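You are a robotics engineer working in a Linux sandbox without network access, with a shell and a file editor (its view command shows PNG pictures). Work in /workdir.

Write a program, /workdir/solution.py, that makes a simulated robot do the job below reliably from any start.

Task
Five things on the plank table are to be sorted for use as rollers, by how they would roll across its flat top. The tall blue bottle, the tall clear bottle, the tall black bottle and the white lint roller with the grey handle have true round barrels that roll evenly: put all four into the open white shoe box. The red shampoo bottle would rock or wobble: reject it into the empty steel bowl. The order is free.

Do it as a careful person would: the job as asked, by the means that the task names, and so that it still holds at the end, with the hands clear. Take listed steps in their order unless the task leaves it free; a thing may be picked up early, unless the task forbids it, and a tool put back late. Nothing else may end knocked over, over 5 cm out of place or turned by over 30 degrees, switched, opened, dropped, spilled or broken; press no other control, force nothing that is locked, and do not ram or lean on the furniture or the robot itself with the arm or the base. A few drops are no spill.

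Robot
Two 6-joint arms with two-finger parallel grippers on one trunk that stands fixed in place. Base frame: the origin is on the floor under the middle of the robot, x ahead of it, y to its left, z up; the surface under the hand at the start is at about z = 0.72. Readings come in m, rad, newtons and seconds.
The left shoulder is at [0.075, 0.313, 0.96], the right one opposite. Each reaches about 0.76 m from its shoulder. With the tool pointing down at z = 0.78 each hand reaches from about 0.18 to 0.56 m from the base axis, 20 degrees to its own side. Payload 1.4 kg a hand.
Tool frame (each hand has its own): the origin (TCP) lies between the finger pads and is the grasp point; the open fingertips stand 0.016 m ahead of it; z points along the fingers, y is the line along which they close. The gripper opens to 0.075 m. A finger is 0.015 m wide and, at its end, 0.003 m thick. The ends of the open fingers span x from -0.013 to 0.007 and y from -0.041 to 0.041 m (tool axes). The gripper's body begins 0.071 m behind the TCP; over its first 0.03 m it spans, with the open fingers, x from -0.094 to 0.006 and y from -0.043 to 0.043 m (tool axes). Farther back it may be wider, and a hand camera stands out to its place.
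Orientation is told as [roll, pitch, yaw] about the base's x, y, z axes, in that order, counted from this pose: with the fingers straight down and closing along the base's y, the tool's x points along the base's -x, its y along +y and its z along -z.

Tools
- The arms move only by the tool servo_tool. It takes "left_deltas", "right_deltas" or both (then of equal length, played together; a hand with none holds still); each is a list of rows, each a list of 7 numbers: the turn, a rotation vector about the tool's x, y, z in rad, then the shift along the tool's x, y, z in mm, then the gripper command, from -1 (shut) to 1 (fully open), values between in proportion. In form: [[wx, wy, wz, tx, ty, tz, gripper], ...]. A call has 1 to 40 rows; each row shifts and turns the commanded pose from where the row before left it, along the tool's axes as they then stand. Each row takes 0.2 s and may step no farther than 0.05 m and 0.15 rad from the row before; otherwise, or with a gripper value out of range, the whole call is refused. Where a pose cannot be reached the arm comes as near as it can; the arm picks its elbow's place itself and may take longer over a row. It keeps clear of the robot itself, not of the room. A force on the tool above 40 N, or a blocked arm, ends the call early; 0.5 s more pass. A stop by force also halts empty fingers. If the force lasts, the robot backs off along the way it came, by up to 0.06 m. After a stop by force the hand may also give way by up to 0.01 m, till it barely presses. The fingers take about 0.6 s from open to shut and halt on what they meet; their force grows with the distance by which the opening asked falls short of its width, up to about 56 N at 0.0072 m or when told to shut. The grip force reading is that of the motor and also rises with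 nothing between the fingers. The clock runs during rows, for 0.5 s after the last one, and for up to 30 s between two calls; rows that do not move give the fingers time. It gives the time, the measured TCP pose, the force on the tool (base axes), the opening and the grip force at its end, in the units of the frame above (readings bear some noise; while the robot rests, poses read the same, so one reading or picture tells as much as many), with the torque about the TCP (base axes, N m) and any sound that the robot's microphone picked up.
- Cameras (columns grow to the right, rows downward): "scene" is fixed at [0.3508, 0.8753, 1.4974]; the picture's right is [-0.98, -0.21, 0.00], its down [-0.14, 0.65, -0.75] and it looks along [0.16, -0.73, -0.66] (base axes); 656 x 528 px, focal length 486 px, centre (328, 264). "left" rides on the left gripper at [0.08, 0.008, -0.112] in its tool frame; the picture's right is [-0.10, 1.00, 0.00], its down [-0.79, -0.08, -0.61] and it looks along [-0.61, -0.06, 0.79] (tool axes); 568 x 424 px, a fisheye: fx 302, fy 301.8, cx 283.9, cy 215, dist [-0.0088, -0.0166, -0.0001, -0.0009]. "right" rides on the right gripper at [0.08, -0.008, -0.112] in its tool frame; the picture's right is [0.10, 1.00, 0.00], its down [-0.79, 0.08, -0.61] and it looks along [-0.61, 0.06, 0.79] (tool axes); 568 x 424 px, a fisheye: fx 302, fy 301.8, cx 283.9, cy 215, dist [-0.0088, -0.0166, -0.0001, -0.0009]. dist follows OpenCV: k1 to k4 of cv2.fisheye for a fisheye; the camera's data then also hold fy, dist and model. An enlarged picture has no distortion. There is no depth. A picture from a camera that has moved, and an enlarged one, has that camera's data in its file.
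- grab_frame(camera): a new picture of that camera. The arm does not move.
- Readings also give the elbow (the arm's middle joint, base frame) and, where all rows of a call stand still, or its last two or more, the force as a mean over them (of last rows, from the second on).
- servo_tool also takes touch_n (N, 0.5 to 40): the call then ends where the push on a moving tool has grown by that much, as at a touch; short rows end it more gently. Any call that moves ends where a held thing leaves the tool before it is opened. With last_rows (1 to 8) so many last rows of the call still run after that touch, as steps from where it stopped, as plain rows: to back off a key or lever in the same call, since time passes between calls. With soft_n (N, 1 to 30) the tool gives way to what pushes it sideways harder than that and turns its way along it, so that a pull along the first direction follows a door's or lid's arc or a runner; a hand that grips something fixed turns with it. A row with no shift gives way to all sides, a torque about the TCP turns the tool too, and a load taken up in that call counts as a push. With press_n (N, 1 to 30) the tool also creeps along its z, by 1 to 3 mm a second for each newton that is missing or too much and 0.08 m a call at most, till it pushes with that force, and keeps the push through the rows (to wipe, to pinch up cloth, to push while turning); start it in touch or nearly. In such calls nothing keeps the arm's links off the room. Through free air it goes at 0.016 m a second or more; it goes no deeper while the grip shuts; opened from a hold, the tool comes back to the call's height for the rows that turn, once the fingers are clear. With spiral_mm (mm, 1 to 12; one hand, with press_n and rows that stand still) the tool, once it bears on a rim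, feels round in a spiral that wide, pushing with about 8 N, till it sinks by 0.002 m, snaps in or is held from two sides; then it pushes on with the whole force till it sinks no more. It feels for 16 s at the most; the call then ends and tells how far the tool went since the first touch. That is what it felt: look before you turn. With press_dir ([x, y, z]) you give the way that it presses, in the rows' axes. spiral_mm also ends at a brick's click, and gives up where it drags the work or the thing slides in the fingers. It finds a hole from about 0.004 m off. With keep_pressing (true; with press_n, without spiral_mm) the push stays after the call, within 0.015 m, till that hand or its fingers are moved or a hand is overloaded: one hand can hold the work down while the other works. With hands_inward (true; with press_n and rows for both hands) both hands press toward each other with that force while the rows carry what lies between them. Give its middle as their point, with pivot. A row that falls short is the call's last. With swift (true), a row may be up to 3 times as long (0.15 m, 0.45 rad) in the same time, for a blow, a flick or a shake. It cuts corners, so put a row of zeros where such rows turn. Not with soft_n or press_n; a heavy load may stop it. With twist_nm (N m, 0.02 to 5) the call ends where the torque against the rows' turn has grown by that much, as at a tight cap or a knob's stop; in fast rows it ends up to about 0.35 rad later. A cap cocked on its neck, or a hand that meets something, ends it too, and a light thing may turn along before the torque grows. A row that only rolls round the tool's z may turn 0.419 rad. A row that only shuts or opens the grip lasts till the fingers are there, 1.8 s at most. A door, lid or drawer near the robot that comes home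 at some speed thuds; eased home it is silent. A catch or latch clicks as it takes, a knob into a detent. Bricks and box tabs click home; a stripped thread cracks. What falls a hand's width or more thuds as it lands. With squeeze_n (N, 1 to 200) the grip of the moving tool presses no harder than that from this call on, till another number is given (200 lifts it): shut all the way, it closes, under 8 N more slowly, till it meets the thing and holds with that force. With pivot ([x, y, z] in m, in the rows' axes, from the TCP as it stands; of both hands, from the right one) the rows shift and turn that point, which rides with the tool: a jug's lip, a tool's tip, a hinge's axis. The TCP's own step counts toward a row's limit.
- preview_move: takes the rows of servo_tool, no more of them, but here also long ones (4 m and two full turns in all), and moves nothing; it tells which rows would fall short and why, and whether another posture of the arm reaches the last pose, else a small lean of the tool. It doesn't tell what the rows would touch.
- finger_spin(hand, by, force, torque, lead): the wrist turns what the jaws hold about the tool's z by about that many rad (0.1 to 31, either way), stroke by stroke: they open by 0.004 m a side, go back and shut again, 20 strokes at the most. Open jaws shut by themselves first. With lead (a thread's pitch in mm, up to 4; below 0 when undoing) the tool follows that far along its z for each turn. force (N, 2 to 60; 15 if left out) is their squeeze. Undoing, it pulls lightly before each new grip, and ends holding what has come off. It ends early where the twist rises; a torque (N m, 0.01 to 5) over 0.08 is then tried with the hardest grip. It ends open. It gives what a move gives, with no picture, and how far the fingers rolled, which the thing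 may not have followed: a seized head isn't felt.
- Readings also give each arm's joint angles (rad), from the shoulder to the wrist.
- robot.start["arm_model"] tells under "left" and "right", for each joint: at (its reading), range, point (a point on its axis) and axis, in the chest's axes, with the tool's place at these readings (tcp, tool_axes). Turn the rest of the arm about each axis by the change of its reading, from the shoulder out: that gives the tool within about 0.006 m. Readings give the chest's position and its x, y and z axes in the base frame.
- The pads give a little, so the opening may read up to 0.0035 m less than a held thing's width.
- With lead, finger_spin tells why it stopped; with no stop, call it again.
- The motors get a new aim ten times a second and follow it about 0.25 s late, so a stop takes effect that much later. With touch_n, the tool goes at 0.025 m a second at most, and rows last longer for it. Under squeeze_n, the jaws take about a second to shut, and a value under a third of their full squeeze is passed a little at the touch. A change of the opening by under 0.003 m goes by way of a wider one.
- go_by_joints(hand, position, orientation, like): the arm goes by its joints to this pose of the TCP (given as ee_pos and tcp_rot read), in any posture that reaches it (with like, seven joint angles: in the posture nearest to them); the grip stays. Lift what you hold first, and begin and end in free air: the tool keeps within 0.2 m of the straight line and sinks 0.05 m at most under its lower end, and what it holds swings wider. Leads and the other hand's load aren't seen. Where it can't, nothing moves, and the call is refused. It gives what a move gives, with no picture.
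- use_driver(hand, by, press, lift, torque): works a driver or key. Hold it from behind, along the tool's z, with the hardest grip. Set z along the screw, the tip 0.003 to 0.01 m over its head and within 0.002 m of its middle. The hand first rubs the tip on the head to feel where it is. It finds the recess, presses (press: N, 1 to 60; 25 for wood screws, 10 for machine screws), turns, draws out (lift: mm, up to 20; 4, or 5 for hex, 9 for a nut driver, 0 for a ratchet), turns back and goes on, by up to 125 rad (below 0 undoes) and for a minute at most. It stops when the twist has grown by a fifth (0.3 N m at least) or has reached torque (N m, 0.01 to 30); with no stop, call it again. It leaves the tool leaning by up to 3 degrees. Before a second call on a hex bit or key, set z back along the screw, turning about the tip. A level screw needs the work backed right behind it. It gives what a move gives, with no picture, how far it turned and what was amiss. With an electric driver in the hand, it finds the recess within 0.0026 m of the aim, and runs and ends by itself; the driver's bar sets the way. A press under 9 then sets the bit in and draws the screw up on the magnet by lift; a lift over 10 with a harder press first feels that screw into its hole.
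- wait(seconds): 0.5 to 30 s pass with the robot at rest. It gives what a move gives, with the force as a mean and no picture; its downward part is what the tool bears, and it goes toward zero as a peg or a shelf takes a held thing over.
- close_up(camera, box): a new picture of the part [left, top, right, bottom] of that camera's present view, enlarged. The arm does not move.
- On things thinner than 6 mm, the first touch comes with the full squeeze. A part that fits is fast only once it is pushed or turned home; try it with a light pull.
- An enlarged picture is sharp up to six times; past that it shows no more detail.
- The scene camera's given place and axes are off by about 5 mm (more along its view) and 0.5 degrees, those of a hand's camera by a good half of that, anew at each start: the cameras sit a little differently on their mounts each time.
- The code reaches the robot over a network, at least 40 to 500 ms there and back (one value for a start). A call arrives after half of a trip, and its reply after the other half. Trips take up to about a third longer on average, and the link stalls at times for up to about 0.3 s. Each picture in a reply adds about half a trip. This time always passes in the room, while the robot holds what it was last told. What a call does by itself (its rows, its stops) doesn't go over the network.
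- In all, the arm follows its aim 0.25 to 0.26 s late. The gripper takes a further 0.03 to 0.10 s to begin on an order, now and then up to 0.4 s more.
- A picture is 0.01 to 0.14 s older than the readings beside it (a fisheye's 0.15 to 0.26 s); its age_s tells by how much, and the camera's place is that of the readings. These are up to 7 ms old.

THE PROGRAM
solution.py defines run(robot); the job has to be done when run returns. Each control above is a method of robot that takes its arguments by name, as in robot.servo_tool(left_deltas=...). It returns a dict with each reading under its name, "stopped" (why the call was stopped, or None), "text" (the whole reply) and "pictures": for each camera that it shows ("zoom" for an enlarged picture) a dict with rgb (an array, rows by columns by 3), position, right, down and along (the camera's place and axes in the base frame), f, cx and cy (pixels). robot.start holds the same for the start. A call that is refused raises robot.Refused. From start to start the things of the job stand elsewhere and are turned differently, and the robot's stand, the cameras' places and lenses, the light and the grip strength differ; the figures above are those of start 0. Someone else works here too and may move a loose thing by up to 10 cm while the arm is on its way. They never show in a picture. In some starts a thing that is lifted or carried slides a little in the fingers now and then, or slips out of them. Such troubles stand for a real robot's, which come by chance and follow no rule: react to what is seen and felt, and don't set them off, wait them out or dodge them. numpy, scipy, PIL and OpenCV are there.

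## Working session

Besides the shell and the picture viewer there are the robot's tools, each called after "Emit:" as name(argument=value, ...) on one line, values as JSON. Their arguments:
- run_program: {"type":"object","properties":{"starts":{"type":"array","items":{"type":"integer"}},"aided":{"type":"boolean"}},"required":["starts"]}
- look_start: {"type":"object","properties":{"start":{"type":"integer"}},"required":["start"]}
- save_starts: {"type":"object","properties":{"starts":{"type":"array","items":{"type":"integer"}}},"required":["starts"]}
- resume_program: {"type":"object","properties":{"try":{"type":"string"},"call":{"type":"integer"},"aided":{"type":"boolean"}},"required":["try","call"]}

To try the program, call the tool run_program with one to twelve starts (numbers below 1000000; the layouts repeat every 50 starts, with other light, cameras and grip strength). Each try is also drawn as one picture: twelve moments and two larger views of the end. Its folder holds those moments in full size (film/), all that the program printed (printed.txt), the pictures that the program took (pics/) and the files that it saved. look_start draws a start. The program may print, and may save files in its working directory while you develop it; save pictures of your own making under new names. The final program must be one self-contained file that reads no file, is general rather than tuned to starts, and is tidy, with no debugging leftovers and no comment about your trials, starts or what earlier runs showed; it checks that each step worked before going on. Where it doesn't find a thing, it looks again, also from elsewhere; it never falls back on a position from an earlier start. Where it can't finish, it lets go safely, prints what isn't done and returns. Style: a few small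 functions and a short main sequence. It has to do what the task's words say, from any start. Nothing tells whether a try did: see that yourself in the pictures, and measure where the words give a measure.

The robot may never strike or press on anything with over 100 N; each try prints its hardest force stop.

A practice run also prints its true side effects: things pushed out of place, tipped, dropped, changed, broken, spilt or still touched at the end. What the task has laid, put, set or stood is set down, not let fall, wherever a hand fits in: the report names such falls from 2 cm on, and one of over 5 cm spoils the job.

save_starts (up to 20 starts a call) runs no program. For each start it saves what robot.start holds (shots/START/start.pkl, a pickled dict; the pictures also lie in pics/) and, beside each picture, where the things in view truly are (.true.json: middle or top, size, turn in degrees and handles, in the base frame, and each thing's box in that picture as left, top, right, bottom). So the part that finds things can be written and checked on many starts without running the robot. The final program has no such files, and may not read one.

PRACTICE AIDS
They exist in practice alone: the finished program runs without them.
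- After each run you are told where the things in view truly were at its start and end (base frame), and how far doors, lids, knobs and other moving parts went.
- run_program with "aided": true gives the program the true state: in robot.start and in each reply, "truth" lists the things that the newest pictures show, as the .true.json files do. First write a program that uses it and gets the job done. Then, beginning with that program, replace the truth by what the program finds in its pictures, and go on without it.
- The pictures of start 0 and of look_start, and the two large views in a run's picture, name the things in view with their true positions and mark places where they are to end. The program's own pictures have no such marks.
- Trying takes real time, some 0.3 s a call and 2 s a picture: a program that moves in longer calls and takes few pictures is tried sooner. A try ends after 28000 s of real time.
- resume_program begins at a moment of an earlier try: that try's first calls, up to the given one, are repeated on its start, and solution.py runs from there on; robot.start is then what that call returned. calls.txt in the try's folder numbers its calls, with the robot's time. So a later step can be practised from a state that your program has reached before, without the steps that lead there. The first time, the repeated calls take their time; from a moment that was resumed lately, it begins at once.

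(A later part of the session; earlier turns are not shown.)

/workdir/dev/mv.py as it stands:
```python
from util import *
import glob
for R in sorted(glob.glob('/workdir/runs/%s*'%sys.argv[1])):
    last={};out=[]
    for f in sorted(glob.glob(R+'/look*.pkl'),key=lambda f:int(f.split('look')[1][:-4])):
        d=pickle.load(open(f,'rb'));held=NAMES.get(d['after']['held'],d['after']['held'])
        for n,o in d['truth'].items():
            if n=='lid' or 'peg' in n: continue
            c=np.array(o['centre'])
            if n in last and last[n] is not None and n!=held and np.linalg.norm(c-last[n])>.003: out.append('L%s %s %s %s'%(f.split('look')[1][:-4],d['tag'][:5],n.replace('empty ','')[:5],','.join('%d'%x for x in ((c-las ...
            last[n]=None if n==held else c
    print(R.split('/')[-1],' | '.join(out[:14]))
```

```bash
cd /workdir/dev; for s in 3 5 6 7 9; do echo == $s; grep -v " L[0-9]\|GRASP\|^  0.0" ../runs/016_start$s/dev.txt | cut -c1-110; done;  python3 mv.py 016 | sed 's/[^|]*shoel[^|]*|\?//g'
```

```text
== 3
 10.2 MOVE red shampoo bottle right merit 24 h 0.138 gamma 55 
 94.2 RELEASE red shampoo bottle at [ 518. -357.  727.] tilt 1.0 w 0.028
101.8 MOVE clear bottle left merit 22 h 0.187 gamma 25 
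139.8 HACK lay clear bottle
171.8 RELEASE clear bottle at [530. 167. 752.] tilt 91.1 w 0.0304
182.2 MOVE clear bottle left merit 22 h 0.187 gamma 25 
274.9 RELEASE clear bottle at [659.  18. 723.] tilt 1.8 w 0.0308
284.2 MOVE black bottle left merit 22 h 0.207 gamma 25 
358.8 RELEASE black bottle at [686. 104. 723.] tilt 1.5 w 0.0304
368.0 MOVE blue bottle left merit 20 h 0.227 gamma 25 
433.6 RELEASE blue bottle at [693. 189. 723.] tilt 2.7 w 0.03
442.4 MOVE lint roller left merit 16 h 0.062 gamma -5 staged
506.4 RELEASE lint roller at [475. 562. 747.] tilt 90.1 w 0.0508
516.0 MOVE lint roller left merit 19 h 0.068 gamma 170 staged
579.9 RELEASE lint roller at [598. 378. 746.] tilt 90.1 w 0.0508
589.8 MOVE lint roller left merit 16 h 0.176 gamma 40 
663.2 RELEASE lint roller at [616. 191. 723.] tilt 0.9 w 0.0296
671.7 END real 1001s cpu 169s
== 5
  9.8 MOVE red shampoo bottle right merit 24 h 0.138 gamma 55 
 57.1 HACK tip red shampoo bottle
 59.1 REACH right hand out of reach, approached as far as the arm can: row 5 (row 5: the arm can't take that p
 62.0 REACH right hand out of reach, approached as far as the arm can: row 1 (row 1: the arm can't take that p
 63.8 SETBACK hack tip
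 63.8 SETBACK the right hand has lost its load
 63.8 TRAVEL go_to_lookout r -48 -32 -16 8 19 20 21 22 23 24 24 min -48
 73.4 MOVE red shampoo bottle right merit 24 h 0.138 gamma 55 
139.3 RELEASE red shampoo bottle at [ 542. -345.  724.] tilt 0.9 w 0.0281
146.8 MOVE clear bottle left merit 23 h 0.187 gamma 25 
217.8 RELEASE clear bottle at [658.  17. 723.] tilt 1.2 w 0.0299
231.9 MOVE black bottle left merit 21 h 0.207 gamma 25 
298.8 RELEASE black bottle at [655. 100. 722.] tilt 0.9 w 0.0299
307.6 MOVE blue bottle left merit 18 h 0.227 gamma 25 
372.2 RELEASE blue bottle at [690. 188. 723.] tilt 2.0 w 0.0302
380.7 MOVE lint roller left merit 17 h 0.068 gamma 170 staged
439.6 RELEASE lint roller at [562. 477. 747.] tilt 90.9 w 0.0508
449.6 MOVE lint roller left merit 17 h 0.176 gamma 40 
513.5 RELEASE lint roller at [622. 168. 724.] tilt 1.9 w 0.0295
521.6 END real 740s cpu 136s
== 6
  8.5 MOVE red shampoo bottle right merit 24 h 0.138 gamma 55 
 62.3 STOP stopped in row 1 (right hand): the held thing left the tool; the commanded pose is now the measured
 62.3 SETBACK stopped in row 1 (right hand): the held thing left the tool; the commanded pose is now the measu
 62.3 SETBACK the right hand has lost its load
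 69.7 MOVE red shampoo bottle right merit 24 h 0.138 gamma 40 
118.0 RELEASE red shampoo bottle at [ 480. -334.  726.] tilt 0.9 w 0.0282
124.6 MOVE clear bottle left merit 23 h 0.187 gamma 25 
158.5 HACK drop clear bottle
173.2 SETBACK hack drop
174.6 SETBACK the left hand has lost its load
174.6 TRAVEL go_to_lookout l -50 -33 -17 7 32 33 33 33 33 33 31 min -50
185.7 MOVE black bottle left merit 13 h 0.207 gamma 25 
241.9 RELEASE black bottle at [636. 189. 723.] tilt 1.1 w 0.0301
249.6 MOVE blue bottle right merit 5 h 0.227 gamma 10 
305.0 RELEASE blue bottle at [572. 146. 725.] tilt 0.4 w 0.0304
314.6 MOVE lint roller left merit 12 h 0.181 gamma 155 
373.1 RELEASE lint roller at [564. 210. 725.] tilt 0.9 w 0.0294
385.1 END real 569s cpu 133s
== 7
 10.3 MOVE red shampoo bottle right merit 24 h 0.138 gamma 55 
 62.7 HACK drop red shampoo bottle
 80.6 SETBACK hack drop
 82.2 SETBACK the right hand has lost its load
 89.4 MOVE clear bottle left merit 23 h 0.187 gamma 25 
161.5 RELEASE clear bottle at [636.  17. 724.] tilt 1.7 w 0.0301
171.4 MOVE black bottle right merit 19 h 0.207 gamma 10 
245.3 RELEASE black bottle at [602. 110. 723.] tilt 1.2 w 0.0301
255.5 MOVE blue bottle left merit 20 h 0.227 gamma 25 
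315.6 RELEASE blue bottle at [636. 191. 723.] tilt 1.0 w 0.0302
323.6 MOVE lint roller left merit 18 h 0.068 gamma -175 staged
335.6 SETBACK the lint roller is not where it was
347.4 MOVE lint roller left merit 18 h 0.068 gamma -175 staged
401.0 RELEASE lint roller at [466. 400. 746.] tilt 90.1 w 0.0508
410.4 MOVE lint roller left merit 20 h 0.176 gamma 40 
445.1 STOP stopped in row 21 (left hand): the held thing left the tool; the commanded pose is now the measured
445.1 SETBACK stopped in row 21 (left hand): the held thing left the tool; the commanded pose is now the measu
445.1 SETBACK the left hand has lost its load
453.4 MOVE lint roller left merit 21 h 0.175 gamma 25 
515.6 RELEASE lint roller at [570.  13. 724.] tilt 1.6 w 0.0209
524.3 END real 739s cpu 153s
== 9
  6.1 MOVE red shampoo bottle right merit 24 h 0.138 gamma 55 
 84.3 RELEASE red shampoo bottle at [ 564. -412.  726.] tilt 1.1 w 0.0281
 92.1 MOVE clear bottle left merit 22 h 0.187 gamma 25 
166.7 RELEASE clear bottle at [653.  15. 723.] tilt 1.0 w 0.0302
175.4 MOVE black bottle left merit 19 h 0.207 gamma 25 
235.5 RELEASE black bottle at [652. 100. 722.] tilt 1.2 w 0.0302
243.8 MOVE blue bottle left merit 18 h 0.227 gamma 25 
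269.4 HACK lay blue bottle
302.1 RELEASE blue bottle at [522. 305. 754.] tilt 91.3 w 0.0299
311.3 MOVE blue bottle left merit 18 h 0.227 gamma 25 
376.5 RELEASE blue bottle at [628. 210. 723.] tilt 2.3 w 0.0302
401.9 MOVE lint roller left merit 1 h 0.180 gamma 140 staged
460.2 RELEASE lint roller at [469. 323. 719.] tilt 1.0 w 0.0296
469.9 MOVE lint roller right merit 7 h 0.175 gamma -5 
552.6 RELEASE lint roller at [610.  60. 723.] tilt 0.4 w 0.0299
565.0 END real 871s cpu 168s

016_start5 L03 move red s -22,-27,0 |


 L27 take lint  -21,-52,0 |
```

View /workdir/runs/016_start6/film.png

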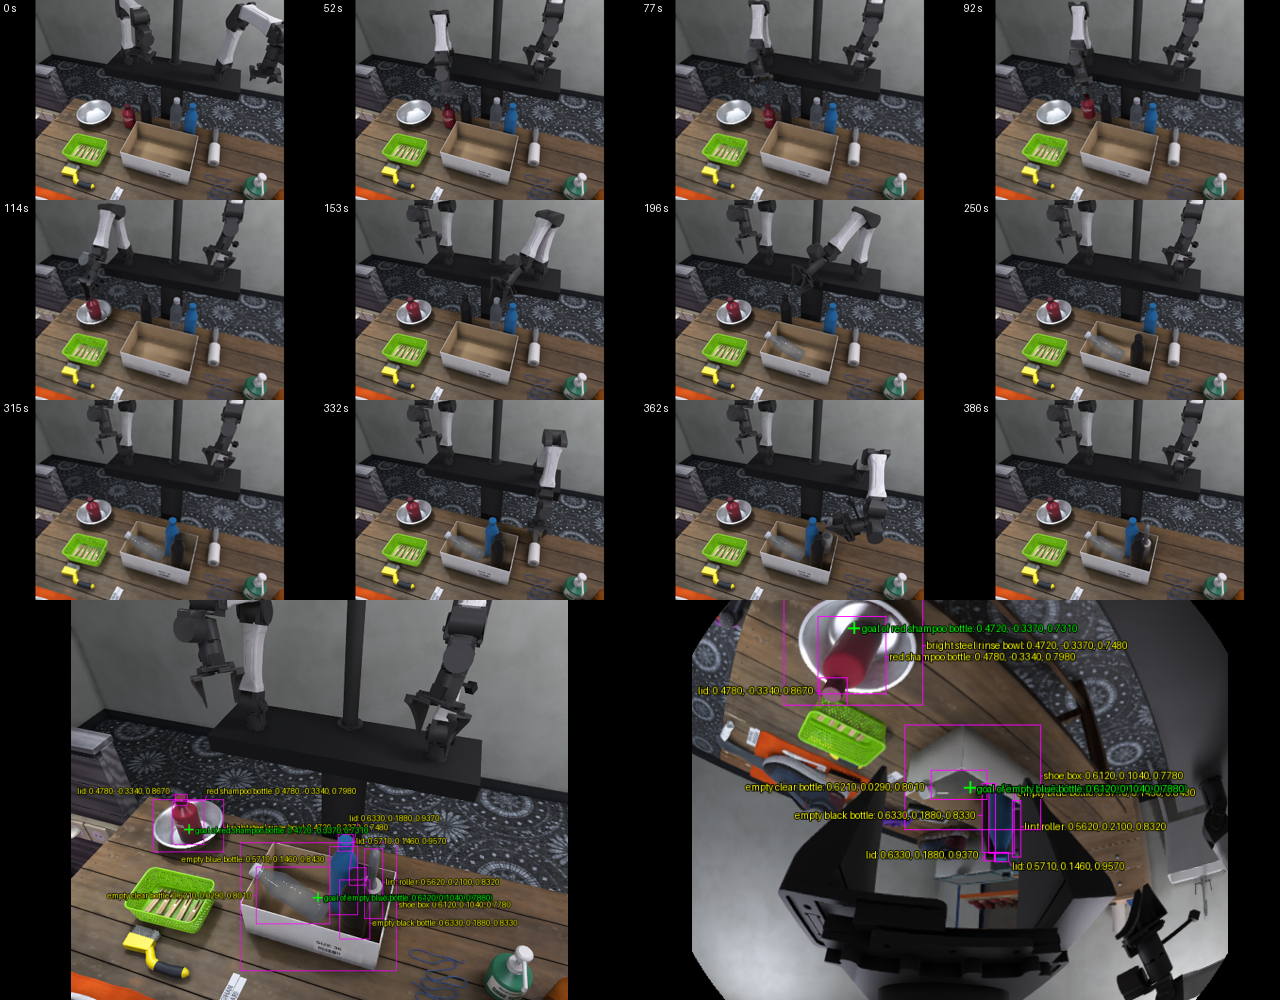

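```bash
cd /workdir/dev; wc -l p1.py p2.py p3.py p4.py; cat p1.py
```

```text
  391 p1.py
  377 p2.py
  200 p3.py
  156 p4.py
 1124 total
"""Put three tall bottles and a lint roller into the shoe box, and the shampoo into the bowl.

The things are found by fitting their outlines to the pictures of all three cameras; the same
fit tells how far each arm truly is from its readings. Poses are 4 x 4 matrices in the base
frame, and most functions take whole arrays of them.
"""
import cv2
import numpy as np
from scipy.spatial.transform import Rotation

TABLE, TABLE_WIDTH, FLOOR = 0.72, 1.26, 0.003
AREA = (0.28, 0.92, -0.68, 0.68)
X, Y, Z = np.eye(3)
RANDOM = np.random.default_rng(0)


# ---------------------------------------------------------------- geometry

def dot(a, b):
    return np.einsum("...i,...i->...", a, b)


def norm(a):
    return np.sqrt(dot(a, a))


def unit(a):
    return a / (norm(a)[..., None] + 1e-9)


def ramp(value, zero, one):
    return np.clip((value - zero) / (one - zero), 0, 1)


def grid(*axes):
    return np.stack(np.meshgrid(*axes, indexing="ij"), -1).reshape(-1, len(axes))


def shift(offset):
    pose = np.tile(np.eye(4), np.shape(offset)[:-1] + (1, 1))
    pose[..., :3, 3] = offset
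    return pose


def turn(axis, angle=1.0):
    vector = np.asarray(angle)[..., None] * axis
    pose = shift(0 * vector)
    pose[..., :3, :3] = Rotation.from_rotvec(vector.reshape(-1, 3)).as_matrix().reshape(pose[..., :3, :3].shape)
    return pose


def apply(pose, points):
    return points @ np.swapaxes(pose[..., :3, :3], -1, -2) + pose[..., None, :3, 3]


def invert(pose):
    back = shift(-np.einsum("...ji,...j->...i", pose[..., :3, :3], pose[..., :3, 3]))
    back[..., :3, :3] = np.swapaxes(pose[..., :3, :3], -1, -2)
    return back


def nudge(pose, twist):
    """The pose turned about its own origin by twist[:3] and shifted by twist[3:] (base axes)."""
    moved = turn(twist[..., :3]) @ pose
    moved[..., :3, 3] = pose[..., :3, 3] + twist[..., 3:]
    return moved


def twist_between(start, end):
    rotation = end[..., :3, :3] @ np.swapaxes(start[..., :3, :3], -1, -2)
    return np.concatenate([Rotation.from_matrix(rotation).as_rotvec(), end[..., :3, 3] - start[..., :3, 3]], -1)


def apart(start, end):
    """How far two poses are apart, a radian counting as 0.1 m."""
    return norm(twist_between(start, end) * np.repeat([0.1, 1], 3))


def climb(score, points, spread, rounds=4, keep=48):
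    """Random search for the best point; score(points, fineness) may sharpen as the search narrows."""
    for step in range(rounds + 1):
        values = np.concatenate([score(part, 0.6 ** step) for part in np.array_split(points, len(points) // 4000 + 1)])
        best = points[np.argsort(-values)[:max(keep >> step, 4)]]
        noise = RANDOM.normal(size=(8 * keep, points.shape[1])) * 0.55 ** step
        points = np.vstack([best, np.resize(best, noise.shape) + noise @ spread])
    return best[0]


# ---------------------------------------------------------------- the things

BLUE, RED, DUSKY, BLACK, GREY, WHITE, PLAIN, BROWN = range(8)


class Round:
    """A body of revolution about its z axis, with the origin under its foot.

    profile: (height, radius) from foot to top; tints: (height it begins at, tint);
    rims: (height, +1 or -1) of the circles that face up or down; holds: heights to grip it at.
    """

    def __init__(self, name, profile, tints, rims, holds=(), hollow=False):
        self.name, self.holds, self.hollow, self.pose = name, holds, hollow, None
        self.heights, self.radii = np.array(profile).T
        self.length, self.width = self.heights[-1], self.radii.max()
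        along = np.arange(0.012, self.length - 0.003, self.length / 17)
        slope = (self.radius(along + 0.002) - self.radius(along - 0.002)) / 0.004
        sides = [(h, s, side, 0) for h, s in zip(along, slope) for side in (-1, 1) if abs(s) < 1.2 and not hollow]
        arcs = [(h, 0, 2.7 * ((k + 0.5) / count - 0.5), end) for h, end in rims
                for count in [min(int(self.radius(h) / 0.005) + 2, 15)] for k in range(count)]
        self.marks = np.array(sides + arcs).T
        self.tints = np.array([[tint for start, tint in tints if start <= h][-1] for h in self.marks[0]])
        steps = np.arange(0.012, self.length, 0.016)
        self.balls = np.array([(0, 0, h, self.radius(h)) for h in steps])
        if hollow:
            self.balls = np.array([(r * np.cos(a), r * np.sin(a), h - 0.008, 0.01) for a in np.arange(0, 6.28, 0.14)
                                   for h in (0.025, 0.04, self.length) for r in [self.radius(h) - 0.008]])

    def radius(self, height):
        return np.interp(height, self.heights, self.radii)

    def outline(self, eye):
        """Seen from eye (own frame): outline points, their tangents, points just inside, tints, and which exist."""
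        height, slope, angle, end = self.marks
        radius, over = self.radius(height), eye[..., 2:] - height
        cos = np.where(end, 0, (radius + slope * over) / (norm(eye[..., :2])[..., None] + 1e-6))
        angle = np.where(end, angle + np.pi * (end * over > 0), angle * np.arccos(np.clip(cos, -1, 1)))
        angle = angle + np.arctan2(eye[..., 1:2], eye[..., :1])
        out = np.stack([np.cos(angle), np.sin(angle), 0 * angle], -1)
        points = height[:, None] * Z + radius[:, None] * out
        tangents = np.where(end[:, None], out[..., [1, 0, 2]] * [-1, 1, 0], Z + slope[:, None] * out)
        return points, tangents, points - 0.007 * out - 0.004 * end[:, None] * Z, self.tints, np.abs(cos) < 0.9

    def contains(self, point):
        return norm(point[..., :2] - self.pose[:2, 3]) < 0.75 * self.width


class Box:
    """An open box with the origin under the middle of its floor."""

    hollow, heights, radii = True, 0.0, 0.0

    def __init__(self, name, size):
        self.name, self.pose, self.length = name, None, size[2]
        self.half = np.array(size[:2]) / 2 - 0.002
        marks, balls = [], []
        for out in (X, Y, -X, -Y):
            along = np.cross(Z, out)
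            wall, reach = out * (np.abs(out[:2]) @ self.half), np.abs(along[:2]) @ self.half
            for s in np.linspace(-0.9, 0.9, int(reach / 0.014)) * reach:
                marks.append((wall + s * along + self.length * Z, along, -Z, out, 0 * Z))
            for s in np.linspace(-0.85, 0.85, int(reach / 0.025)) * reach:
                marks.append((wall + 0.002 * out + s * along, along, Z, out, out))
            for side, h in grid([-1, 1], [0.025, 0.06, 0.095]):
                marks.append((wall + 0.002 * out + side * (reach + 0.002) * along + h * Z, Z, -side * along, out, out))
            balls += [(*(wall + s * along + h * Z), 0.005) for s, h in
                      grid(np.arange(-reach, reach, 0.009), np.linspace(0.004, self.length - 0.004, 13))]
        self.marks, self.balls = np.swapaxes(marks, 0, 1), np.array(balls)

    def outline(self, eye):
        points, tangents, inward, out, face = self.marks
        sight = eye[..., None, :] - points
        return (points + 0 * sight, tangents + 0 * sight, points + 0.012 * inward + 0 * sight,
                np.where(dot(sight, out) > 0, PLAIN, BROWN), dot(sight, face) >= 0.03 * norm(face))

    def contains(self, point):
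        return (np.abs((point - self.pose[:3, 3]) @ self.pose[:3, :2]) < self.half).all(-1)


def bottle(name, height, shoulder, radius, cap, *tints):
    profile = [(0, radius - 0.003), (0.005, radius), (shoulder, radius), (height - 0.025, 0.0135),
               (height - 0.0215, 0.0135), (height - 0.021, cap), (height, cap)]
    return Round(name, profile, [(0, tints[0]), (0.06, tints[-1])], [(0.001, -1), (height, 1)], holds=[height - 0.011])


def lint_roller(name):
    profile = [(0, 0.0245), (0.001, 0.0255), (0.1, 0.0255), (0.1001, 0.0155), (0.125, 0.0108), (0.14, 0.0115),
               (0.165, 0.0135), (0.19, 0.0145), (0.207, 0.012), (0.214, 0.007), (0.217, 0.002)]
    rims = [(0.001, -1), (0.1, 1), (0.2155, 1)]
    return Round(name, profile, [(0, PLAIN), (0.003, WHITE), (0.099, PLAIN)], rims, holds=[0.178, 0.065])


def middle(thing, pose=None):
    pose = thing.pose if pose is None else pose
    return pose[..., :3, 3] + thing.length / 2 * pose[..., :3, 2]


def ends(thing):
    return apply(thing.pose, np.array([0 * Z, thing.length * Z]))


def resting(thing, places, floor=TABLE):
    """Poses on the floor from rows of (x, y) of the middle, heading and tilt of the axis."""
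    tilt = places[..., 3:]
    pose = turn(Z, places[..., 2]) @ turn(Y, tilt[..., 0])
    pose[..., :2, 3] = places[..., :2] - thing.length / 2 * pose[..., :2, 2]
    pose[..., 2, 3] = floor + (thing.radii * np.abs(np.sin(tilt)) - thing.heights * np.cos(tilt)).max(-1)
    return pose


def balls_of(thing, pose):
    centres = apply(pose, thing.balls[:, :3])
    return np.concatenate([centres, 0 * centres[..., :1] + thing.balls[:, 3:]], -1)


# ---------------------------------------------------------------- the arms' build

LINKS = [((0, 0, 0), Z), ((0.02, 0, 0), Y), ((0, 0, 0.264), Y), ((0, 0, 0.2522), Y), ((0, 0, 0.074), -X), ((0, 0, 0), Z)]
TCP = np.array([0.044, 0, 0.1662])
LIMITS = np.array([(-1.6, 1.6), (-1.4, 2.0), (0.38, 2.76), (-1.28, 1.76), (-1.4, 1.4), (-1.95, 1.95)])
DOWN = np.array([0, 0.47, 1.63, 1.04, 0, 0])
OPEN = 0.075


def chain(base, joints):
    """The frames of the six joints and of the tool."""
    frames = [shift(base)]
    for k, (offset, axis) in enumerate(LINKS):
        frames.append(frames[-1] @ shift(offset) @ turn(axis, joints[..., k]))
    return frames[1:] + [frames[-1] @ shift(TCP)]


def joints_for(base, pose):
    wrist = pose[..., :3, 3] - pose[..., :3, :3] @ TCP - base
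    out, x, z = unit(wrist * [1, 1, 0]), pose[..., :3, 0], pose[..., :3, 2]
    pitch = np.arctan2(dot(z, out), z[..., 2]) % (2 * np.pi)
    shoulder, upper, fore, hand = (norm(np.array(offset)) for offset, _ in LINKS[1:5])
    far, high = dot(wrist, out) - shoulder - hand * np.sin(pitch), wrist[..., 2] - hand * np.cos(pitch)
    bend = np.arccos(np.clip((far ** 2 + high ** 2 - upper ** 2 - fore ** 2) / (2 * upper * fore), -1, 1))
    lift = np.arctan2(far, high) - np.arctan2(fore * np.sin(bend), upper + fore * np.cos(bend))
    under = np.cos(pitch)[..., None] * out - np.sin(pitch)[..., None] * Z
    return np.stack([np.arctan2(out[..., 1], out[..., 0]), lift, bend, pitch - lift - bend,
                     np.arcsin(np.clip(dot(z, np.cross(Z, out)), -1, 1)),
                     np.arctan2(dot(np.cross(under, x), z), dot(under, x))], -1)


def slack(joints):
    return np.minimum(joints - LIMITS[:, 0], LIMITS[:, 1] - joints).min(-1)


def finger_balls(opening, steps):
    """The fingers as balls (x, y, z, radius) in the tool's frame."""
    corners = np.array([(-0.001, 0.001, 0.01, 0.007), (-0.003, 0.006, -0.06, 0.011),
                        (-0.003, 0.024, -0.058, 0.011), (-0.086, 0.005, -0.064, 0.011)]) + [0, opening / 2, 0, 0]
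    shares = grid(*[range(steps + 1)] * 4)
    finger = shares[shares.sum(1) == steps] @ corners / steps
    return np.vstack([finger, finger * [1, -1, 1, 1]])


def hand_balls(steps):
    body = [(x, y, -0.087, 0.02) for x, y in grid(np.linspace(-0.012, -0.076, steps), np.linspace(-0.03, 0.03, steps))]
    motor = [(-0.044, 0, z, 0.034) for z in (-0.12, -0.155, -0.19)]
    camera = [(0.01, 0, -0.117, 0.009), (0.034, 0, -0.116, 0.009), (0.056, 0, -0.115, 0.009), (0.084, 0, -0.117, 0.021)]
    return np.vstack([body, motor, camera])


def arm_balls(base, joints, opening, steps=3):
    frames = chain(base, joints)
    along = np.linspace(0, 0.26, 2 * steps)
    parts = [(frames[6], finger_balls(opening, steps)), (frames[6], hand_balls(steps)),
             (frames[3], np.array([(0, 0, 0, 0.042), (-0.05, 0, 0.074, 0.042)])),
             (frames[2], np.array([(-0.05 + 0.19 * s, 0, s, 0.038) for s in along])),
             (frames[1], np.array([(0, 0, s, 0.04) for s in along]))]
    centres = np.concatenate([apply(frame, balls[:, :3]) for frame, balls in parts], -2)
    return np.concatenate([centres, 0 * centres[..., :1] + np.vstack([balls[:, 3:] for _, balls in parts])], -1)


# ---------------------------------------------------------------- pictures

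def tint_maps(rgb):
    """For each tint, how well each pixel fits it (0 to 1)."""
    r, g, b = np.moveaxis(np.log(cv2.GaussianBlur(rgb, (0, 0), 1.3) + 8), -1, 0)
    light, warm, green = (r + g + b) / 3, r - b, g - (r + b) / 2
    neutral = (np.abs(warm) < 0.25) & (np.abs(green) < 0.1) & (light > 3.6)
    if neutral.any():
        warm, green = warm - np.median(warm[neutral]), green - np.median(green[neutral])
    plain, dull = (ramp(np.abs(warm), limit + 0.15, limit) * ramp(np.abs(green), 0.22, 0.12) for limit in (0.18, 0.32))
    red = ramp(green, -0.15, -0.3) * ramp(warm, 0, 0.2)
    dusky = np.maximum(red, 0.75 * ramp(green, 0.03, -0.03) * ramp(warm, -0.3, -0.15) * ramp(light, 5.2, 4.9))
    return np.stack([ramp(warm, -0.3, -0.6), red, dusky, dull * ramp(light, 4.3, 3.9),
                     plain * ramp(light, 3.6, 4.0), plain * ramp(light, 4.3, 4.8), plain * ramp(light, 3.2, 3.6),
                     ramp(warm, 0.05, 0.2) * ramp(warm, 1.2, 1.0) * ramp(np.abs(green), 0.25, 0.15)])


def contrast_channels(rgb):
    grey = rgb.mean(-1, keepdims=True)
    return grey + 2 * (rgb - grey)


def edge_maps(rgb):
    """At blurs of 1, 2, 4 ... pixels: the edges' direction, as cosine and sine of the doubled angle."""
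    maps = []
    for blur in 2.0 ** np.arange(5):
        soft = cv2.GaussianBlur(contrast_channels(rgb), (0, 0), blur)
        dv, du = np.gradient(soft, axis=(0, 1)) * (blur / (soft.mean(-1, keepdims=True) + 25))
        uu, vv, uv = dot(du, du), dot(dv, dv), dot(du, dv)
        maps.append(np.stack([uu - vv, 2 * uv], -1) / (uu + vv + 0.04 ** 2)[..., None])
    return np.stack(maps)


class Mount:
    """What carries the scene camera. error is how far it is off its given place."""

    SPREAD, DRIFT, KEEP = np.array([0.006] * 3 + [0.004] * 3), np.full(6, 0.0003), np.ones(6)

    def __init__(self, name, picture):
        self.name, self.anchor, self.error = name, shift(picture["position"]), np.zeros(6)

    def correction(self, error):
        return nudge(self.anchor, error) @ invert(self.anchor)


class View:
    def __init__(self, picture, mount):
        self.picture, self.mount, self.rgb = picture, mount, picture["rgb"].astype(np.float32)
        self.given = shift(picture["position"])
        self.given[:3, :3] = Rotation.from_matrix(np.transpose([picture[k] for k in ("right", "down", "along")])).as_matrix()
        self.tints, self.edges = tint_maps(self.rgb), edge_maps(self.rgb)
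        self.sharp = cv2.GaussianBlur(contrast_channels(self.rgb), (0, 0), 0.8)
        self.size, self.depths = np.array(self.rgb.shape[1::-1]), {}

    def camera(self, error=None):
        return self.mount.correction(self.mount.error if error is None else error) @ self.given

    def pixels(self, points):
        """Pixel places of points given in the camera's frame."""
        lens, points = self.picture, points.astype(np.float32)
        scale = 1 / np.maximum(points[..., 2], 1e-3)
        if lens.get("model") == "fisheye":
            off = norm(points[..., :2]) + 1e-9
            angle = np.arctan2(off, points[..., 2])
            bent = np.polyval(np.float32([*lens["dist"][::-1], 1]), np.minimum(angle, 1.2) ** 2)
            scale = angle * bent / off
        focal = np.float32([lens["f"], lens.get("fy", lens["f"])])
        return points[..., :2] * scale[..., None] * focal + np.float32([lens["cx"] - 0.5, lens["cy"] - 0.5])

    def index(self, pixels):
        return tuple(np.clip(pixels[..., k] + 0.5, 0, self.size[k] - 1).astype(int) for k in (1, 0))

    def cover(self, thing, balls):
        """Note how far off the nearest of these balls is at each pixel; they may hide the thing."""
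        centres = apply(invert(self.camera()), balls[:, :3])
        far, depth = norm(centres), np.full(self.size[::-1], 9, np.float32)
        spots, radii = self.pixels(centres), self.picture["f"] * balls[:, 3] / far
        for k in np.argsort(-far):
            if centres[k, 2] > 0.3 * far[k] and far[k] > 0.035:
                cv2.circle(depth, (int(spots[k, 0]), int(spots[k, 1])), int(1.08 * radii[k]) + 2, float(far[k]), -1)
        depth[:4] = depth[-4:] = depth[:, :4] = depth[:, -4:] = 0
        if self.picture.get("model") == "fisheye":
            cv2.circle(depth, (int(self.picture["cx"]), int(self.picture["cy"])), int(1.25 * self.picture["f"]),
                       0, int(0.4 * self.picture["f"]))
        self.depths[thing] = depth

    def trace(self, thing, seen_as):
        """The outline of a thing with the poses seen_as in the camera's frame."""
        points, tangents, inner, tints, exist = thing.outline(invert(seen_as)[..., :3, 3])
        spots = apply(seen_as, points)
        pixels, far = self.pixels(spots), norm(spots)
        normals = unit(self.pixels(apply(seen_as, points + 0.002 * tangents)) - pixels)[..., ::-1] * [1, -1]
        shown = exist & (self.depths[thing][self.index(pixels)] > far)
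        return points, pixels, normals, far, shown, self.tints[(tints, *self.index(self.pixels(apply(seen_as, inner))))]

    def match(self, thing, seen_as, blur):
        """How many outline points are in sight, and how many of them lie on an edge of the right tint."""
        _, pixels, normals, far, shown, tinted = self.trace(thing, seen_as)
        level = np.clip(np.log2(blur * self.picture["f"] / far) + 0.5, 0, 4).astype(int)
        edge = self.edges[(level, *self.index(pixels))]
        edge = edge[..., 0] * (normals[..., 0] ** 2 - normals[..., 1] ** 2) + edge[..., 1] * 2 * normals.prod(-1)
        return np.stack([shown.sum(-1), (shown * tinted * (0.25 + 0.75 * edge)).sum(-1)]) / shown.shape[-1]

    def misses(self, thing, seen_as, reach):
        """Outline points, their normals, how many pixels along these the nearest edge lies, and weights."""
        points, pixels, normals, far, shown, tinted = self.trace(thing, seen_as)
        reach = np.clip(reach * self.picture["f"] / far, 250 * reach + 1.5, 1500 * reach + 2)
        steps = np.linspace(-1, 1, 33)
        line = pixels[:, None] + (reach[:, None] * steps)[..., None] * normals[:, None]
        ahead, behind = (cv2.remap(self.sharp, np.float32(line + s * normals[:, None]), None, cv2.INTER_LINEAR) for s in (0.8, -0.8))
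        rise = norm(ahead - behind)
        best = (rise * (1 - 0.5 * steps ** 2)).argmax(1)
        strength = (rise / ((ahead + behind).mean(-1) / 2 + 25))[np.arange(len(best)), best]
        weights = shown * (0.15 + 0.85 * tinted) * ramp(strength, 0.04, 0.2) * (1 - steps[best] ** 2) ** 2
        return points, normals * shown[:, None], reach * steps[best], weights / (2.5 ** 2 + (0.0012 * self.picture["f"] / far) ** 2)


def tally(views, thing, poses, blur):
    return sum(view.match(thing, invert(view.camera()) @ poses, blur) for view in views)


def evidence(views, thing, poses, blur):
    """Above 0 where the pictures speak for the thing at these poses, below 0 where they speak against."""
    shown, matched = tally(views, thing, poses, blur)
    return matched - 0.35 * shown
```

```bash
cd /workdir/dev; cat p2.py
```

```text
# ---------------------------------------------------------------- moving

class Setback(Exception):
    """A step that didn't work; the job goes on from a fresh look."""


def read_pose(reply, name):
    pose = shift(reply[name + "_ee_pos"])
    pose[:3, :3] = Rotation.from_euler("xyz", reply[name + "_tcp_rot"]).as_matrix() @ np.diag([-1, 1, -1])
    return pose


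class Arm:
    """An arm with its camera. error: six joint offsets, the hand's play, and how the camera is off its seat."""

    PLAY, SEAT = [0.005] * 3 + [0.0015] * 3, [0.004] * 3 + [0.002] * 3
    SPREAD = np.array([0.01, 0.013, 0.011, 0.055, 0.025, 0.045] + PLAY + SEAT)
    DRIFT, KEEP = np.array([0.0007] * 6 + PLAY + [0] * 6), np.repeat([1, 0, 1], 6)

    def __init__(self, robot, name, side):
        self.robot, self.name, self.side, self.error = robot, name, side, np.zeros(18)
        self.shoulder = np.array([0.06, 0.3 * side, 0.96])
        self.note(robot.start)
        self.aim, self.opening, self.lookout = self.reading, OPEN, None

    def note(self, reply):
        self.reading, self.width = read_pose(reply, self.name), reply[self.name + "_gripper_width"]

    def base(self, error=None):
        """Where the arm truly begins: whatever the joints' offsets, a hand that points down is about where it is read."""
        offsets = (self.error if error is None else error)[..., :6]
        return self.shoulder + (chain(0 * Z, DOWN)[-1] - chain(0 * Z, DOWN + offsets)[-1])[..., :3, 3]

    def pose(self, error=None):
        """Where the hand truly is."""
        error = self.error if error is None else error
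        joints = joints_for(self.shoulder, self.reading) + error[..., :6]
        return chain(self.base(error), joints)[-1] @ nudge(np.eye(4), error[..., 6:12])

    def as_read(self, pose):
        """What the readings show when the hand truly has this pose."""
        joints = joints_for(self.base(), pose @ invert(nudge(np.eye(4), self.error[6:12])))
        return chain(self.shoulder, joints - self.error[:6])[-1]

    def correction(self, error):
        return self.pose(error) @ nudge(np.eye(4), error[..., 12:]) @ invert(self.reading)

    def balls(self, steps):
        return arm_balls(self.base(), joints_for(self.base(), self.pose()), self.width, steps)

    def send(self, aims, **options):
        """Lead the commanded pose through these aims, a row for each; returns why it was stopped, if it was."""
        aims, self.lookout = np.concatenate([self.aim[None], aims, aims[-1:]]), None
        steps = invert(aims[:-1]) @ aims[1:]
        rows = np.column_stack([Rotation.from_matrix(steps[:, :3, :3]).as_rotvec(), 1000 * steps[:, :3, 3],
                                np.full(len(steps), 2 * self.opening / OPEN - 1)])
        for first in range(0, len(rows), 40):
            reply = self.robot.servo_tool(**{self.name + "_deltas": rows[first:first + 40].tolist()}, **options)
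            self.note(reply)
            if reply["stopped"]:
                break
        self.aim = aims[apart(aims, self.reading).argmin() if reply["stopped"] else -1]
        if "out of reach" in reply["text"] or "now the measured" in reply["text"] or apart(self.aim, self.reading) > 0.045:
            self.aim = self.reading
        return reply["stopped"]

    def follow(self, way, **options):
        """Go along way(s), s from 0 to 1, in short rows that start and end gently."""
        for count in range(3, 200):
            aims = way((1 - np.cos(np.linspace(0, np.pi, count + 1))) / 2)
            steps = twist_between(aims[:-1], aims[1:])
            if norm(steps[:, :3]).max() < 0.12 and norm(steps[:, 3:]).max() < (0.005 if options else 0.03):
                break
        stopped = self.send(aims[1:], **options)
        if stopped and not options:
            raise Setback(stopped)
        return stopped

    def glide(self, aim, **options):
        start, twist = self.aim, twist_between(self.aim, aim)
        return self.follow(lambda s: nudge(start, s[:, None] * twist), **options)

    def lag(self):
        """How far the soft joints rest off the command. It holds for as long as the arm moves the same way."""
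        return twist_between(self.aim, self.reading)

    def head_for(self, pose, lag, **options):
        return self.glide(nudge(self.as_read(pose), -lag), **options)

    def grip(self, opening):
        self.opening = opening
        self.send(self.aim[None])

    def check_hold(self):
        if self.width < 0.012:
            raise Setback(f"the {self.name} hand has lost its load")


# ---------------------------------------------------------------- keeping track

class Scene:
    """Where the things and the hands are. cov is the joint uncertainty of all mounts' errors and all poses."""

    def __init__(self, robot):
        self.robot = robot
        self.arms = [Arm(robot, "left", 1), Arm(robot, "right", -1)]
        self.mounts = [Mount("scene", robot.start["pictures"]["scene"]), *self.arms]
        self.box = Box("shoe box", (0.311, 0.191, 0.116))
        self.bowl = Round("steel bowl", [(0, 0.058), (0.05, 0.088), (0.054, 0.097), (0.056, 0.097)], [(0, WHITE)],
                          [(0.0545, 1), (0.0545, -1)], hollow=True)
        self.shampoo = bottle("red shampoo bottle", 0.151, 0.101, 0.034, 0.015, DUSKY, RED)
        self.roller = lint_roller("lint roller")
        clear = bottle("clear bottle", 0.201, 0.132, 0.0297, 0.016, GREY)
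        black = bottle("black bottle", 0.221, 0.145, 0.0297, 0.016, BLACK)
        blue = bottle("blue bottle", 0.241, 0.157, 0.0297, 0.016, BLUE)
        self.jobs = [self.shampoo, clear, black, blue, self.roller]
        self.things = [blue, self.shampoo, self.bowl, self.box, black, self.roller, clear]
        self.held = self.holder = self.in_hand = None
        self.clutter, self.last_seen = np.zeros((0, 4)), {}
        self.forget()

    def forget(self):
        for thing in self.things:
            thing.pose = None
        for mount in self.mounts:
            mount.error = 0 * mount.SPREAD
        spreads = [mount.SPREAD for mount in self.mounts] + [np.ones(6)] * len(self.things)
        stops = np.cumsum([len(spread) for spread in spreads])
        self.parts = dict(zip(self.mounts + self.things, map(slice, [0, *stops], stops)))
        self.cov, self.moved, self.table = np.diag(np.concatenate(spreads)) ** 2, np.zeros(stops[-1]), (AREA[0], 0)

    def on_table(self, points, margin):
        """table holds the x of its near edge and the y of its middle."""
        return (points[:, 0] > self.table[0] + margin) & (np.abs(points[:, 1] - self.table[1]) < TABLE_WIDTH / 2 - margin)

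    def known(self, but=None):
        return [thing for thing in self.things if thing.pose is not None and thing is not but]

    def vessel(self, thing):
        return self.bowl if thing is self.shampoo else self.box

    def is_done(self, thing):
        vessel = self.vessel(thing)
        return thing.pose is not None and vessel.pose is not None and vessel.contains(middle(thing))

    def undone(self):
        return [thing for thing in self.jobs if not self.is_done(thing)]

    def within(self, point, measure):
        """measure(vessel) for points in the box or bowl, 0 for points elsewhere."""
        return sum(measure(vessel) * vessel.contains(point) for vessel in self.known() if vessel.hollow) + 0 * point[..., 0]

    def room(self, arm, thing):
        others = [balls_of(other, other.pose) for other in self.known(but=thing)]
        return Room(np.vstack([self.clutter, *others, *(other.balls(2) for other in self.arms if other is not arm)]))

    def cover(self, views, things):
        arms = [arm.balls(6) for arm in self.arms]
        for thing in things:
            balls = np.vstack(arms + [balls_of(other, other.pose) for other in self.known(but=thing)])
            for view in views:
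                view.cover(thing, balls)

    def loosen(self, owner, keep, spread):
        """Keep so much of what is known about a mount or a thing, and add this uncertainty."""
        part = self.parts[owner]
        self.cov[part] *= np.reshape(keep, (-1, 1))
        self.cov[:, part] *= keep
        self.cov[part, part] += np.diag(spread) ** 2
        self.moved[part] *= keep

    def play(self, thing):
        """How a thing may turn and shift between two looks: one that stands or lies stays on its floor."""
        if thing is self.held:
            return np.array([0.008, 0.012, 0.008, 0.001, 0.0006, 0.001])
        if 0.05 < abs(thing.pose[2, 2]) < 0.999:
            return np.array([0.03] * 3 + [0.002] * 3)
        return np.array([1e-5, 1e-5, 0.015 if thing is self.box or thing.pose[2, 2] < 0.5 else 1e-5, 0.002, 0.002, 1e-5])

    def place(self, thing, pose):
        """Begin to track a thing anew from this pose."""
        thing.pose = pose
        if thing is self.held:
            self.in_hand = invert(self.holder.pose()) @ pose
        self.loosen(thing, 0, self.play(thing) * (3 if thing is self.held else 15))

    def hold(self, arm, thing):
        self.holder, self.held = arm, thing
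        self.place(thing, thing.pose)

    def pose_after(self, thing, steps):
        """A thing's pose with the unknowns changed by these steps; a held one turns about the pads."""
        step = steps[..., self.parts[thing]]
        if thing is self.held:
            hand = self.holder.pose(self.holder.error + steps[..., self.parts[self.holder]])
            return hand @ nudge(np.eye(4), step) @ self.in_hand
        return nudge(thing.pose, step)

    def correct(self, step):
        self.moved += step
        for thing in self.known():
            thing.pose = self.pose_after(thing, step)
        for mount in self.mounts:
            mount.error = mount.error + step[self.parts[mount]]
        if self.held:
            self.in_hand = invert(self.holder.pose()) @ self.held.pose

    def compare(self, view, things, reach):
        """For the outline points in a view: how they move with each unknown, how far they miss, and their weights."""
        trials, columns = 1e-3 * np.eye(len(self.cov) + 1, len(self.cov), -1), []
        back = invert(view.camera(view.mount.error + trials[:, self.parts[view.mount]]))
        for thing in things:
            seen_as = back @ self.pose_after(thing, trials)
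            points, normals, misses, weights = view.misses(thing, seen_as[0], reach)
            pixels = view.pixels(apply(seen_as, points))
            columns.append(np.vstack([dot(pixels[1:] - pixels[0], normals) / 1e-3, misses, weights]))
        *slopes, misses, weights = np.hstack(columns)
        return np.array(slopes), misses, weights

    def fit(self, views):
        """Draw the outlines onto the edges by moving things and cameras; returns the new uncertainty."""
        self.cover(views, self.known())
        stiffness = np.linalg.inv(self.cov)
        for reach in (0.008, 0.006, 0.004, 0.003, 0.003, 0.002, 0.002):
            normal, pull = stiffness.copy(), -stiffness @ self.moved
            for view in views if self.known() else []:
                slopes, misses, weights = self.compare(view, self.known(), reach)
                normal += slopes * weights @ slopes.T
                pull += slopes @ (weights * misses)
            self.correct(np.linalg.solve(normal, pull))
        return np.linalg.inv(normal)

    def line_up(self, view, cov):
        """Bring a view roughly into line with the known things, searching the ways it is least sure of."""
        def score(draws, fineness):
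            steps = draws @ ways
            back = invert(view.camera(view.mount.error + steps[:, self.parts[view.mount]]))
            shown, matched = sum(view.match(thing, back @ self.pose_after(thing, steps), 0.01 * fineness) for thing in things)
            return matched - 0.35 * shown - 0.01 * dot(draws, draws)

        things, root = self.known(), np.linalg.cholesky(cov).T
        if things:
            self.cover([view], things)
            turns, sizes, _ = np.linalg.svd(root @ self.compare(view, things, 0.002)[0], full_matrices=False)
            ways = turns.T[:8] @ root
            draws = np.vstack([np.zeros(8), 1.5 * RANDOM.normal(size=(int(np.clip(30 * sizes[0], 500, 6000)), 8))])
            self.correct(climb(score, draws, 0.4 * np.eye(8), 5, 32) @ ways)

    def guesses(self, thing):
        """Batches of places to try a thing at, the likeliest first, each with the spread to refine it by."""
        def spots(step, headings, tilts):
            places = grid(np.arange(*AREA[:2], step), np.arange(*AREA[2:], step), headings, tilts)
            return places[self.on_table(places, 0.025)]

        standing = spots(0.009, [0], [0]), [0.004, 0.004, 0, 0]
        lying = spots(0.02, np.arange(0, 2 * np.pi, 0.26), [np.pi / 2]), [0.008, 0.008, 0.1, 0]
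        leaning = spots(0.02, np.arange(0, 2 * np.pi, 0.35), [0.1, 0.3, 0.55, 0.8, 1.05, 1.3, 1.85, 2.1])
        leaning = leaning[self.within(leaning[:, :3], lambda vessel: 1) > 0], [0.008, 0.008, 0.12, 0.1]
        if thing.hollow:
            return [standing if thing is self.bowl else (spots(0.02, np.arange(0, np.pi, 0.13), [0]), [0.008, 0.008, 0.05, 0])]
        return [lying, leaning, standing] if thing is self.roller else [standing, lying, leaning]

    def search(self, views, thing):
        """The best pose for a thing on the table, and the evidence for it; far from where it was takes more."""
        def poses(places):
            return resting(thing, places, TABLE + self.within(places[..., :3], lambda vessel: FLOOR * (not thing.hollow)))

        def score(places, fineness):
            tried = poses(places)
            taken = sum(ramp(norm(middle(thing, tried) - middle(other)), 0.05, 0.03)
                        for other in self.known(but=thing) if not (thing.hollow or other.hollow))
            far = ramp(norm(places[:, :2] - self.last_seen[thing]), 0.12, 0.4) if thing in self.last_seen else 0.3
            leaning = np.abs(np.sin(2 * places[:, 3])) > 0.01
            return evidence(views, thing, tried, 0.008 * fineness) - taken - len(views) * (0.1 * far + 0.06 * leaning)

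        found = (-1.0, None)
        for places, spread in self.guesses(thing):
            if len(places) and found[0] < 0.2 * len(views):
                place = climb(score, places, np.diag(spread))[None]
                found = max(found, (score(place, 0.3)[0], poses(place)[0]), key=lambda pair: pair[0])
        return found

    def follow(self, views, thing):
        """Take a pose close by for a thing if that fits clearly better; a held one swings and slides between the pads."""
        def poses(draws):
            return self.pose_after(thing, draws * spread @ np.eye(len(self.cov))[self.parts[thing]])

        def score(draws, fineness):
            return evidence(views, thing, poses(draws), 0.006 * fineness) - 0.02 * dot(draws, draws)

        spread = self.play(thing) * ([4, 25, 4, 6, 2, 6] if thing is self.held else 7)
        best = climb(score, RANDOM.normal(size=(2000 if thing is self.held else 400, 6)), 0.25 * np.eye(6), 3, 16)
        if score(best, 0.5) > score(0 * best, 0.5) + (0.15 if thing is self.held else 0.08):
            self.place(thing, poses(best))

    def update(self, views, things):
        """Look for those of the things that these views don't show where they were."""
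        for thing in things:
            self.cover(views, [thing])
            if thing.pose is not None:
                self.follow(views, thing)
            shown, matched = (1, 0.35) if thing.pose is None else tally(views, thing, thing.pose, 0.0024)
            if matched < 0.58 * shown and shown > 0.3 and thing is not self.held:
                value, pose = self.search(views, thing)
                if value > max(matched - 0.35 * shown, 0) + 0.15:
                    self.place(thing, pose)
                elif matched < 0.25 * shown:
                    thing.pose = None

    def wood_at(self, views, points):
        """In how many views each point is in the open, and in how many of these it has the colour of the planks."""
        self.cover(views, [None])
        spots = [(view, view.index(view.pixels(apply(invert(view.camera()), points)))) for view in views]
        return sum((view.depths[None][index] > 2) * np.stack([np.ones(len(points)), view.tints[BROWN][index]]) for view, index in spots)

    def find_table(self, views):
        def wood_on(table):
            self.table = table
            return self.on_table(spots, 0) @ (wooden - 0.55 * shown)

        spots = grid(np.arange(0.2, 0.7, 0.01), np.arange(-0.85, 0.85, 0.01), [TABLE])
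        shown, wooden = self.wood_at(views, spots)
        self.table = max(grid(np.arange(0.245, 0.6, 0.01), np.arange(-0.205, 0.2, 0.01)), key=wood_on)

    def find_clutter(self, views):
        """Stack balls on the table where, away from the things, no view shows the planks."""
        axes = np.arange(*AREA[:2], 0.01), np.arange(*AREA[2:], 0.01), TABLE + np.arange(6) * 0.03
        points = grid(*axes)
        shown, wooden = self.wood_at(views[1:], points)[0], self.wood_at(views, points)[1]
        near = Room(ball for thing in self.known() for ball in balls_of(thing, thing.pose))
        away = (near.gap(points) > 0.05) & (self.within(points, lambda vessel: 1) == 0)
        solid = ((shown > 0) & (wooden < 0.5) & away & self.on_table(points, 0.03)).reshape(*map(len, axes)).cumprod(2)
        solid = cv2.morphologyEx(np.uint8(solid), cv2.MORPH_OPEN, np.ones((3, 3)))
        points = points.reshape(*solid.shape, 3)[::2, ::2][solid[::2, ::2] > 0]
        self.clutter = np.column_stack([points, np.full(len(points), 0.015)])

    def find_things(self, views):
        """With nothing known: begin from each view in turn, and keep what then fits all views best."""
        tries = []
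        for order in (views[first:] + views[:first] for first in range(len(views))):
            self.forget()
            for count, view in enumerate(order):
                self.line_up(view, self.fit(order[:count]))
                self.update(order[:count + 1], self.things[:4])
            self.fit(views)
            self.find_table(views)
            self.update(views, self.things)
            self.fit(views)
            value = sum(evidence(views, thing, thing.pose, 0.003) for thing in self.known())
            tries.append((value, self.table, self.moved, {thing: thing.pose for thing in self.known()}))
        self.forget()
        _, self.table, moved, poses = max(tries, key=lambda found: found[0])
        self.correct(moved)
        for thing, pose in poses.items():
            self.place(thing, pose)

    def take_in(self, views):
        for mount in self.mounts:
            mount.error = mount.error * mount.KEEP
            self.loosen(mount, mount.KEEP, mount.DRIFT)
        for thing in self.known():
            self.loosen(thing, 1, self.play(thing))
        self.correct(0 * self.moved)
        if len(self.known()) < 4 and not self.held:
            self.find_things(views)
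        for count, view in enumerate(views):
            self.line_up(view, self.fit(views[:count]))
        self.fit(views)
        self.update(views, self.things)
        self.cov, self.views = self.fit(views), views
        self.moved[:] = 0
        self.last_seen.update({thing: middle(thing)[:2] for thing in self.known()})

    def look(self):
        self.take_in([View(self.robot.grab_frame(camera=mount.name)["pictures"][mount.name], mount) for mount in self.mounts])
```

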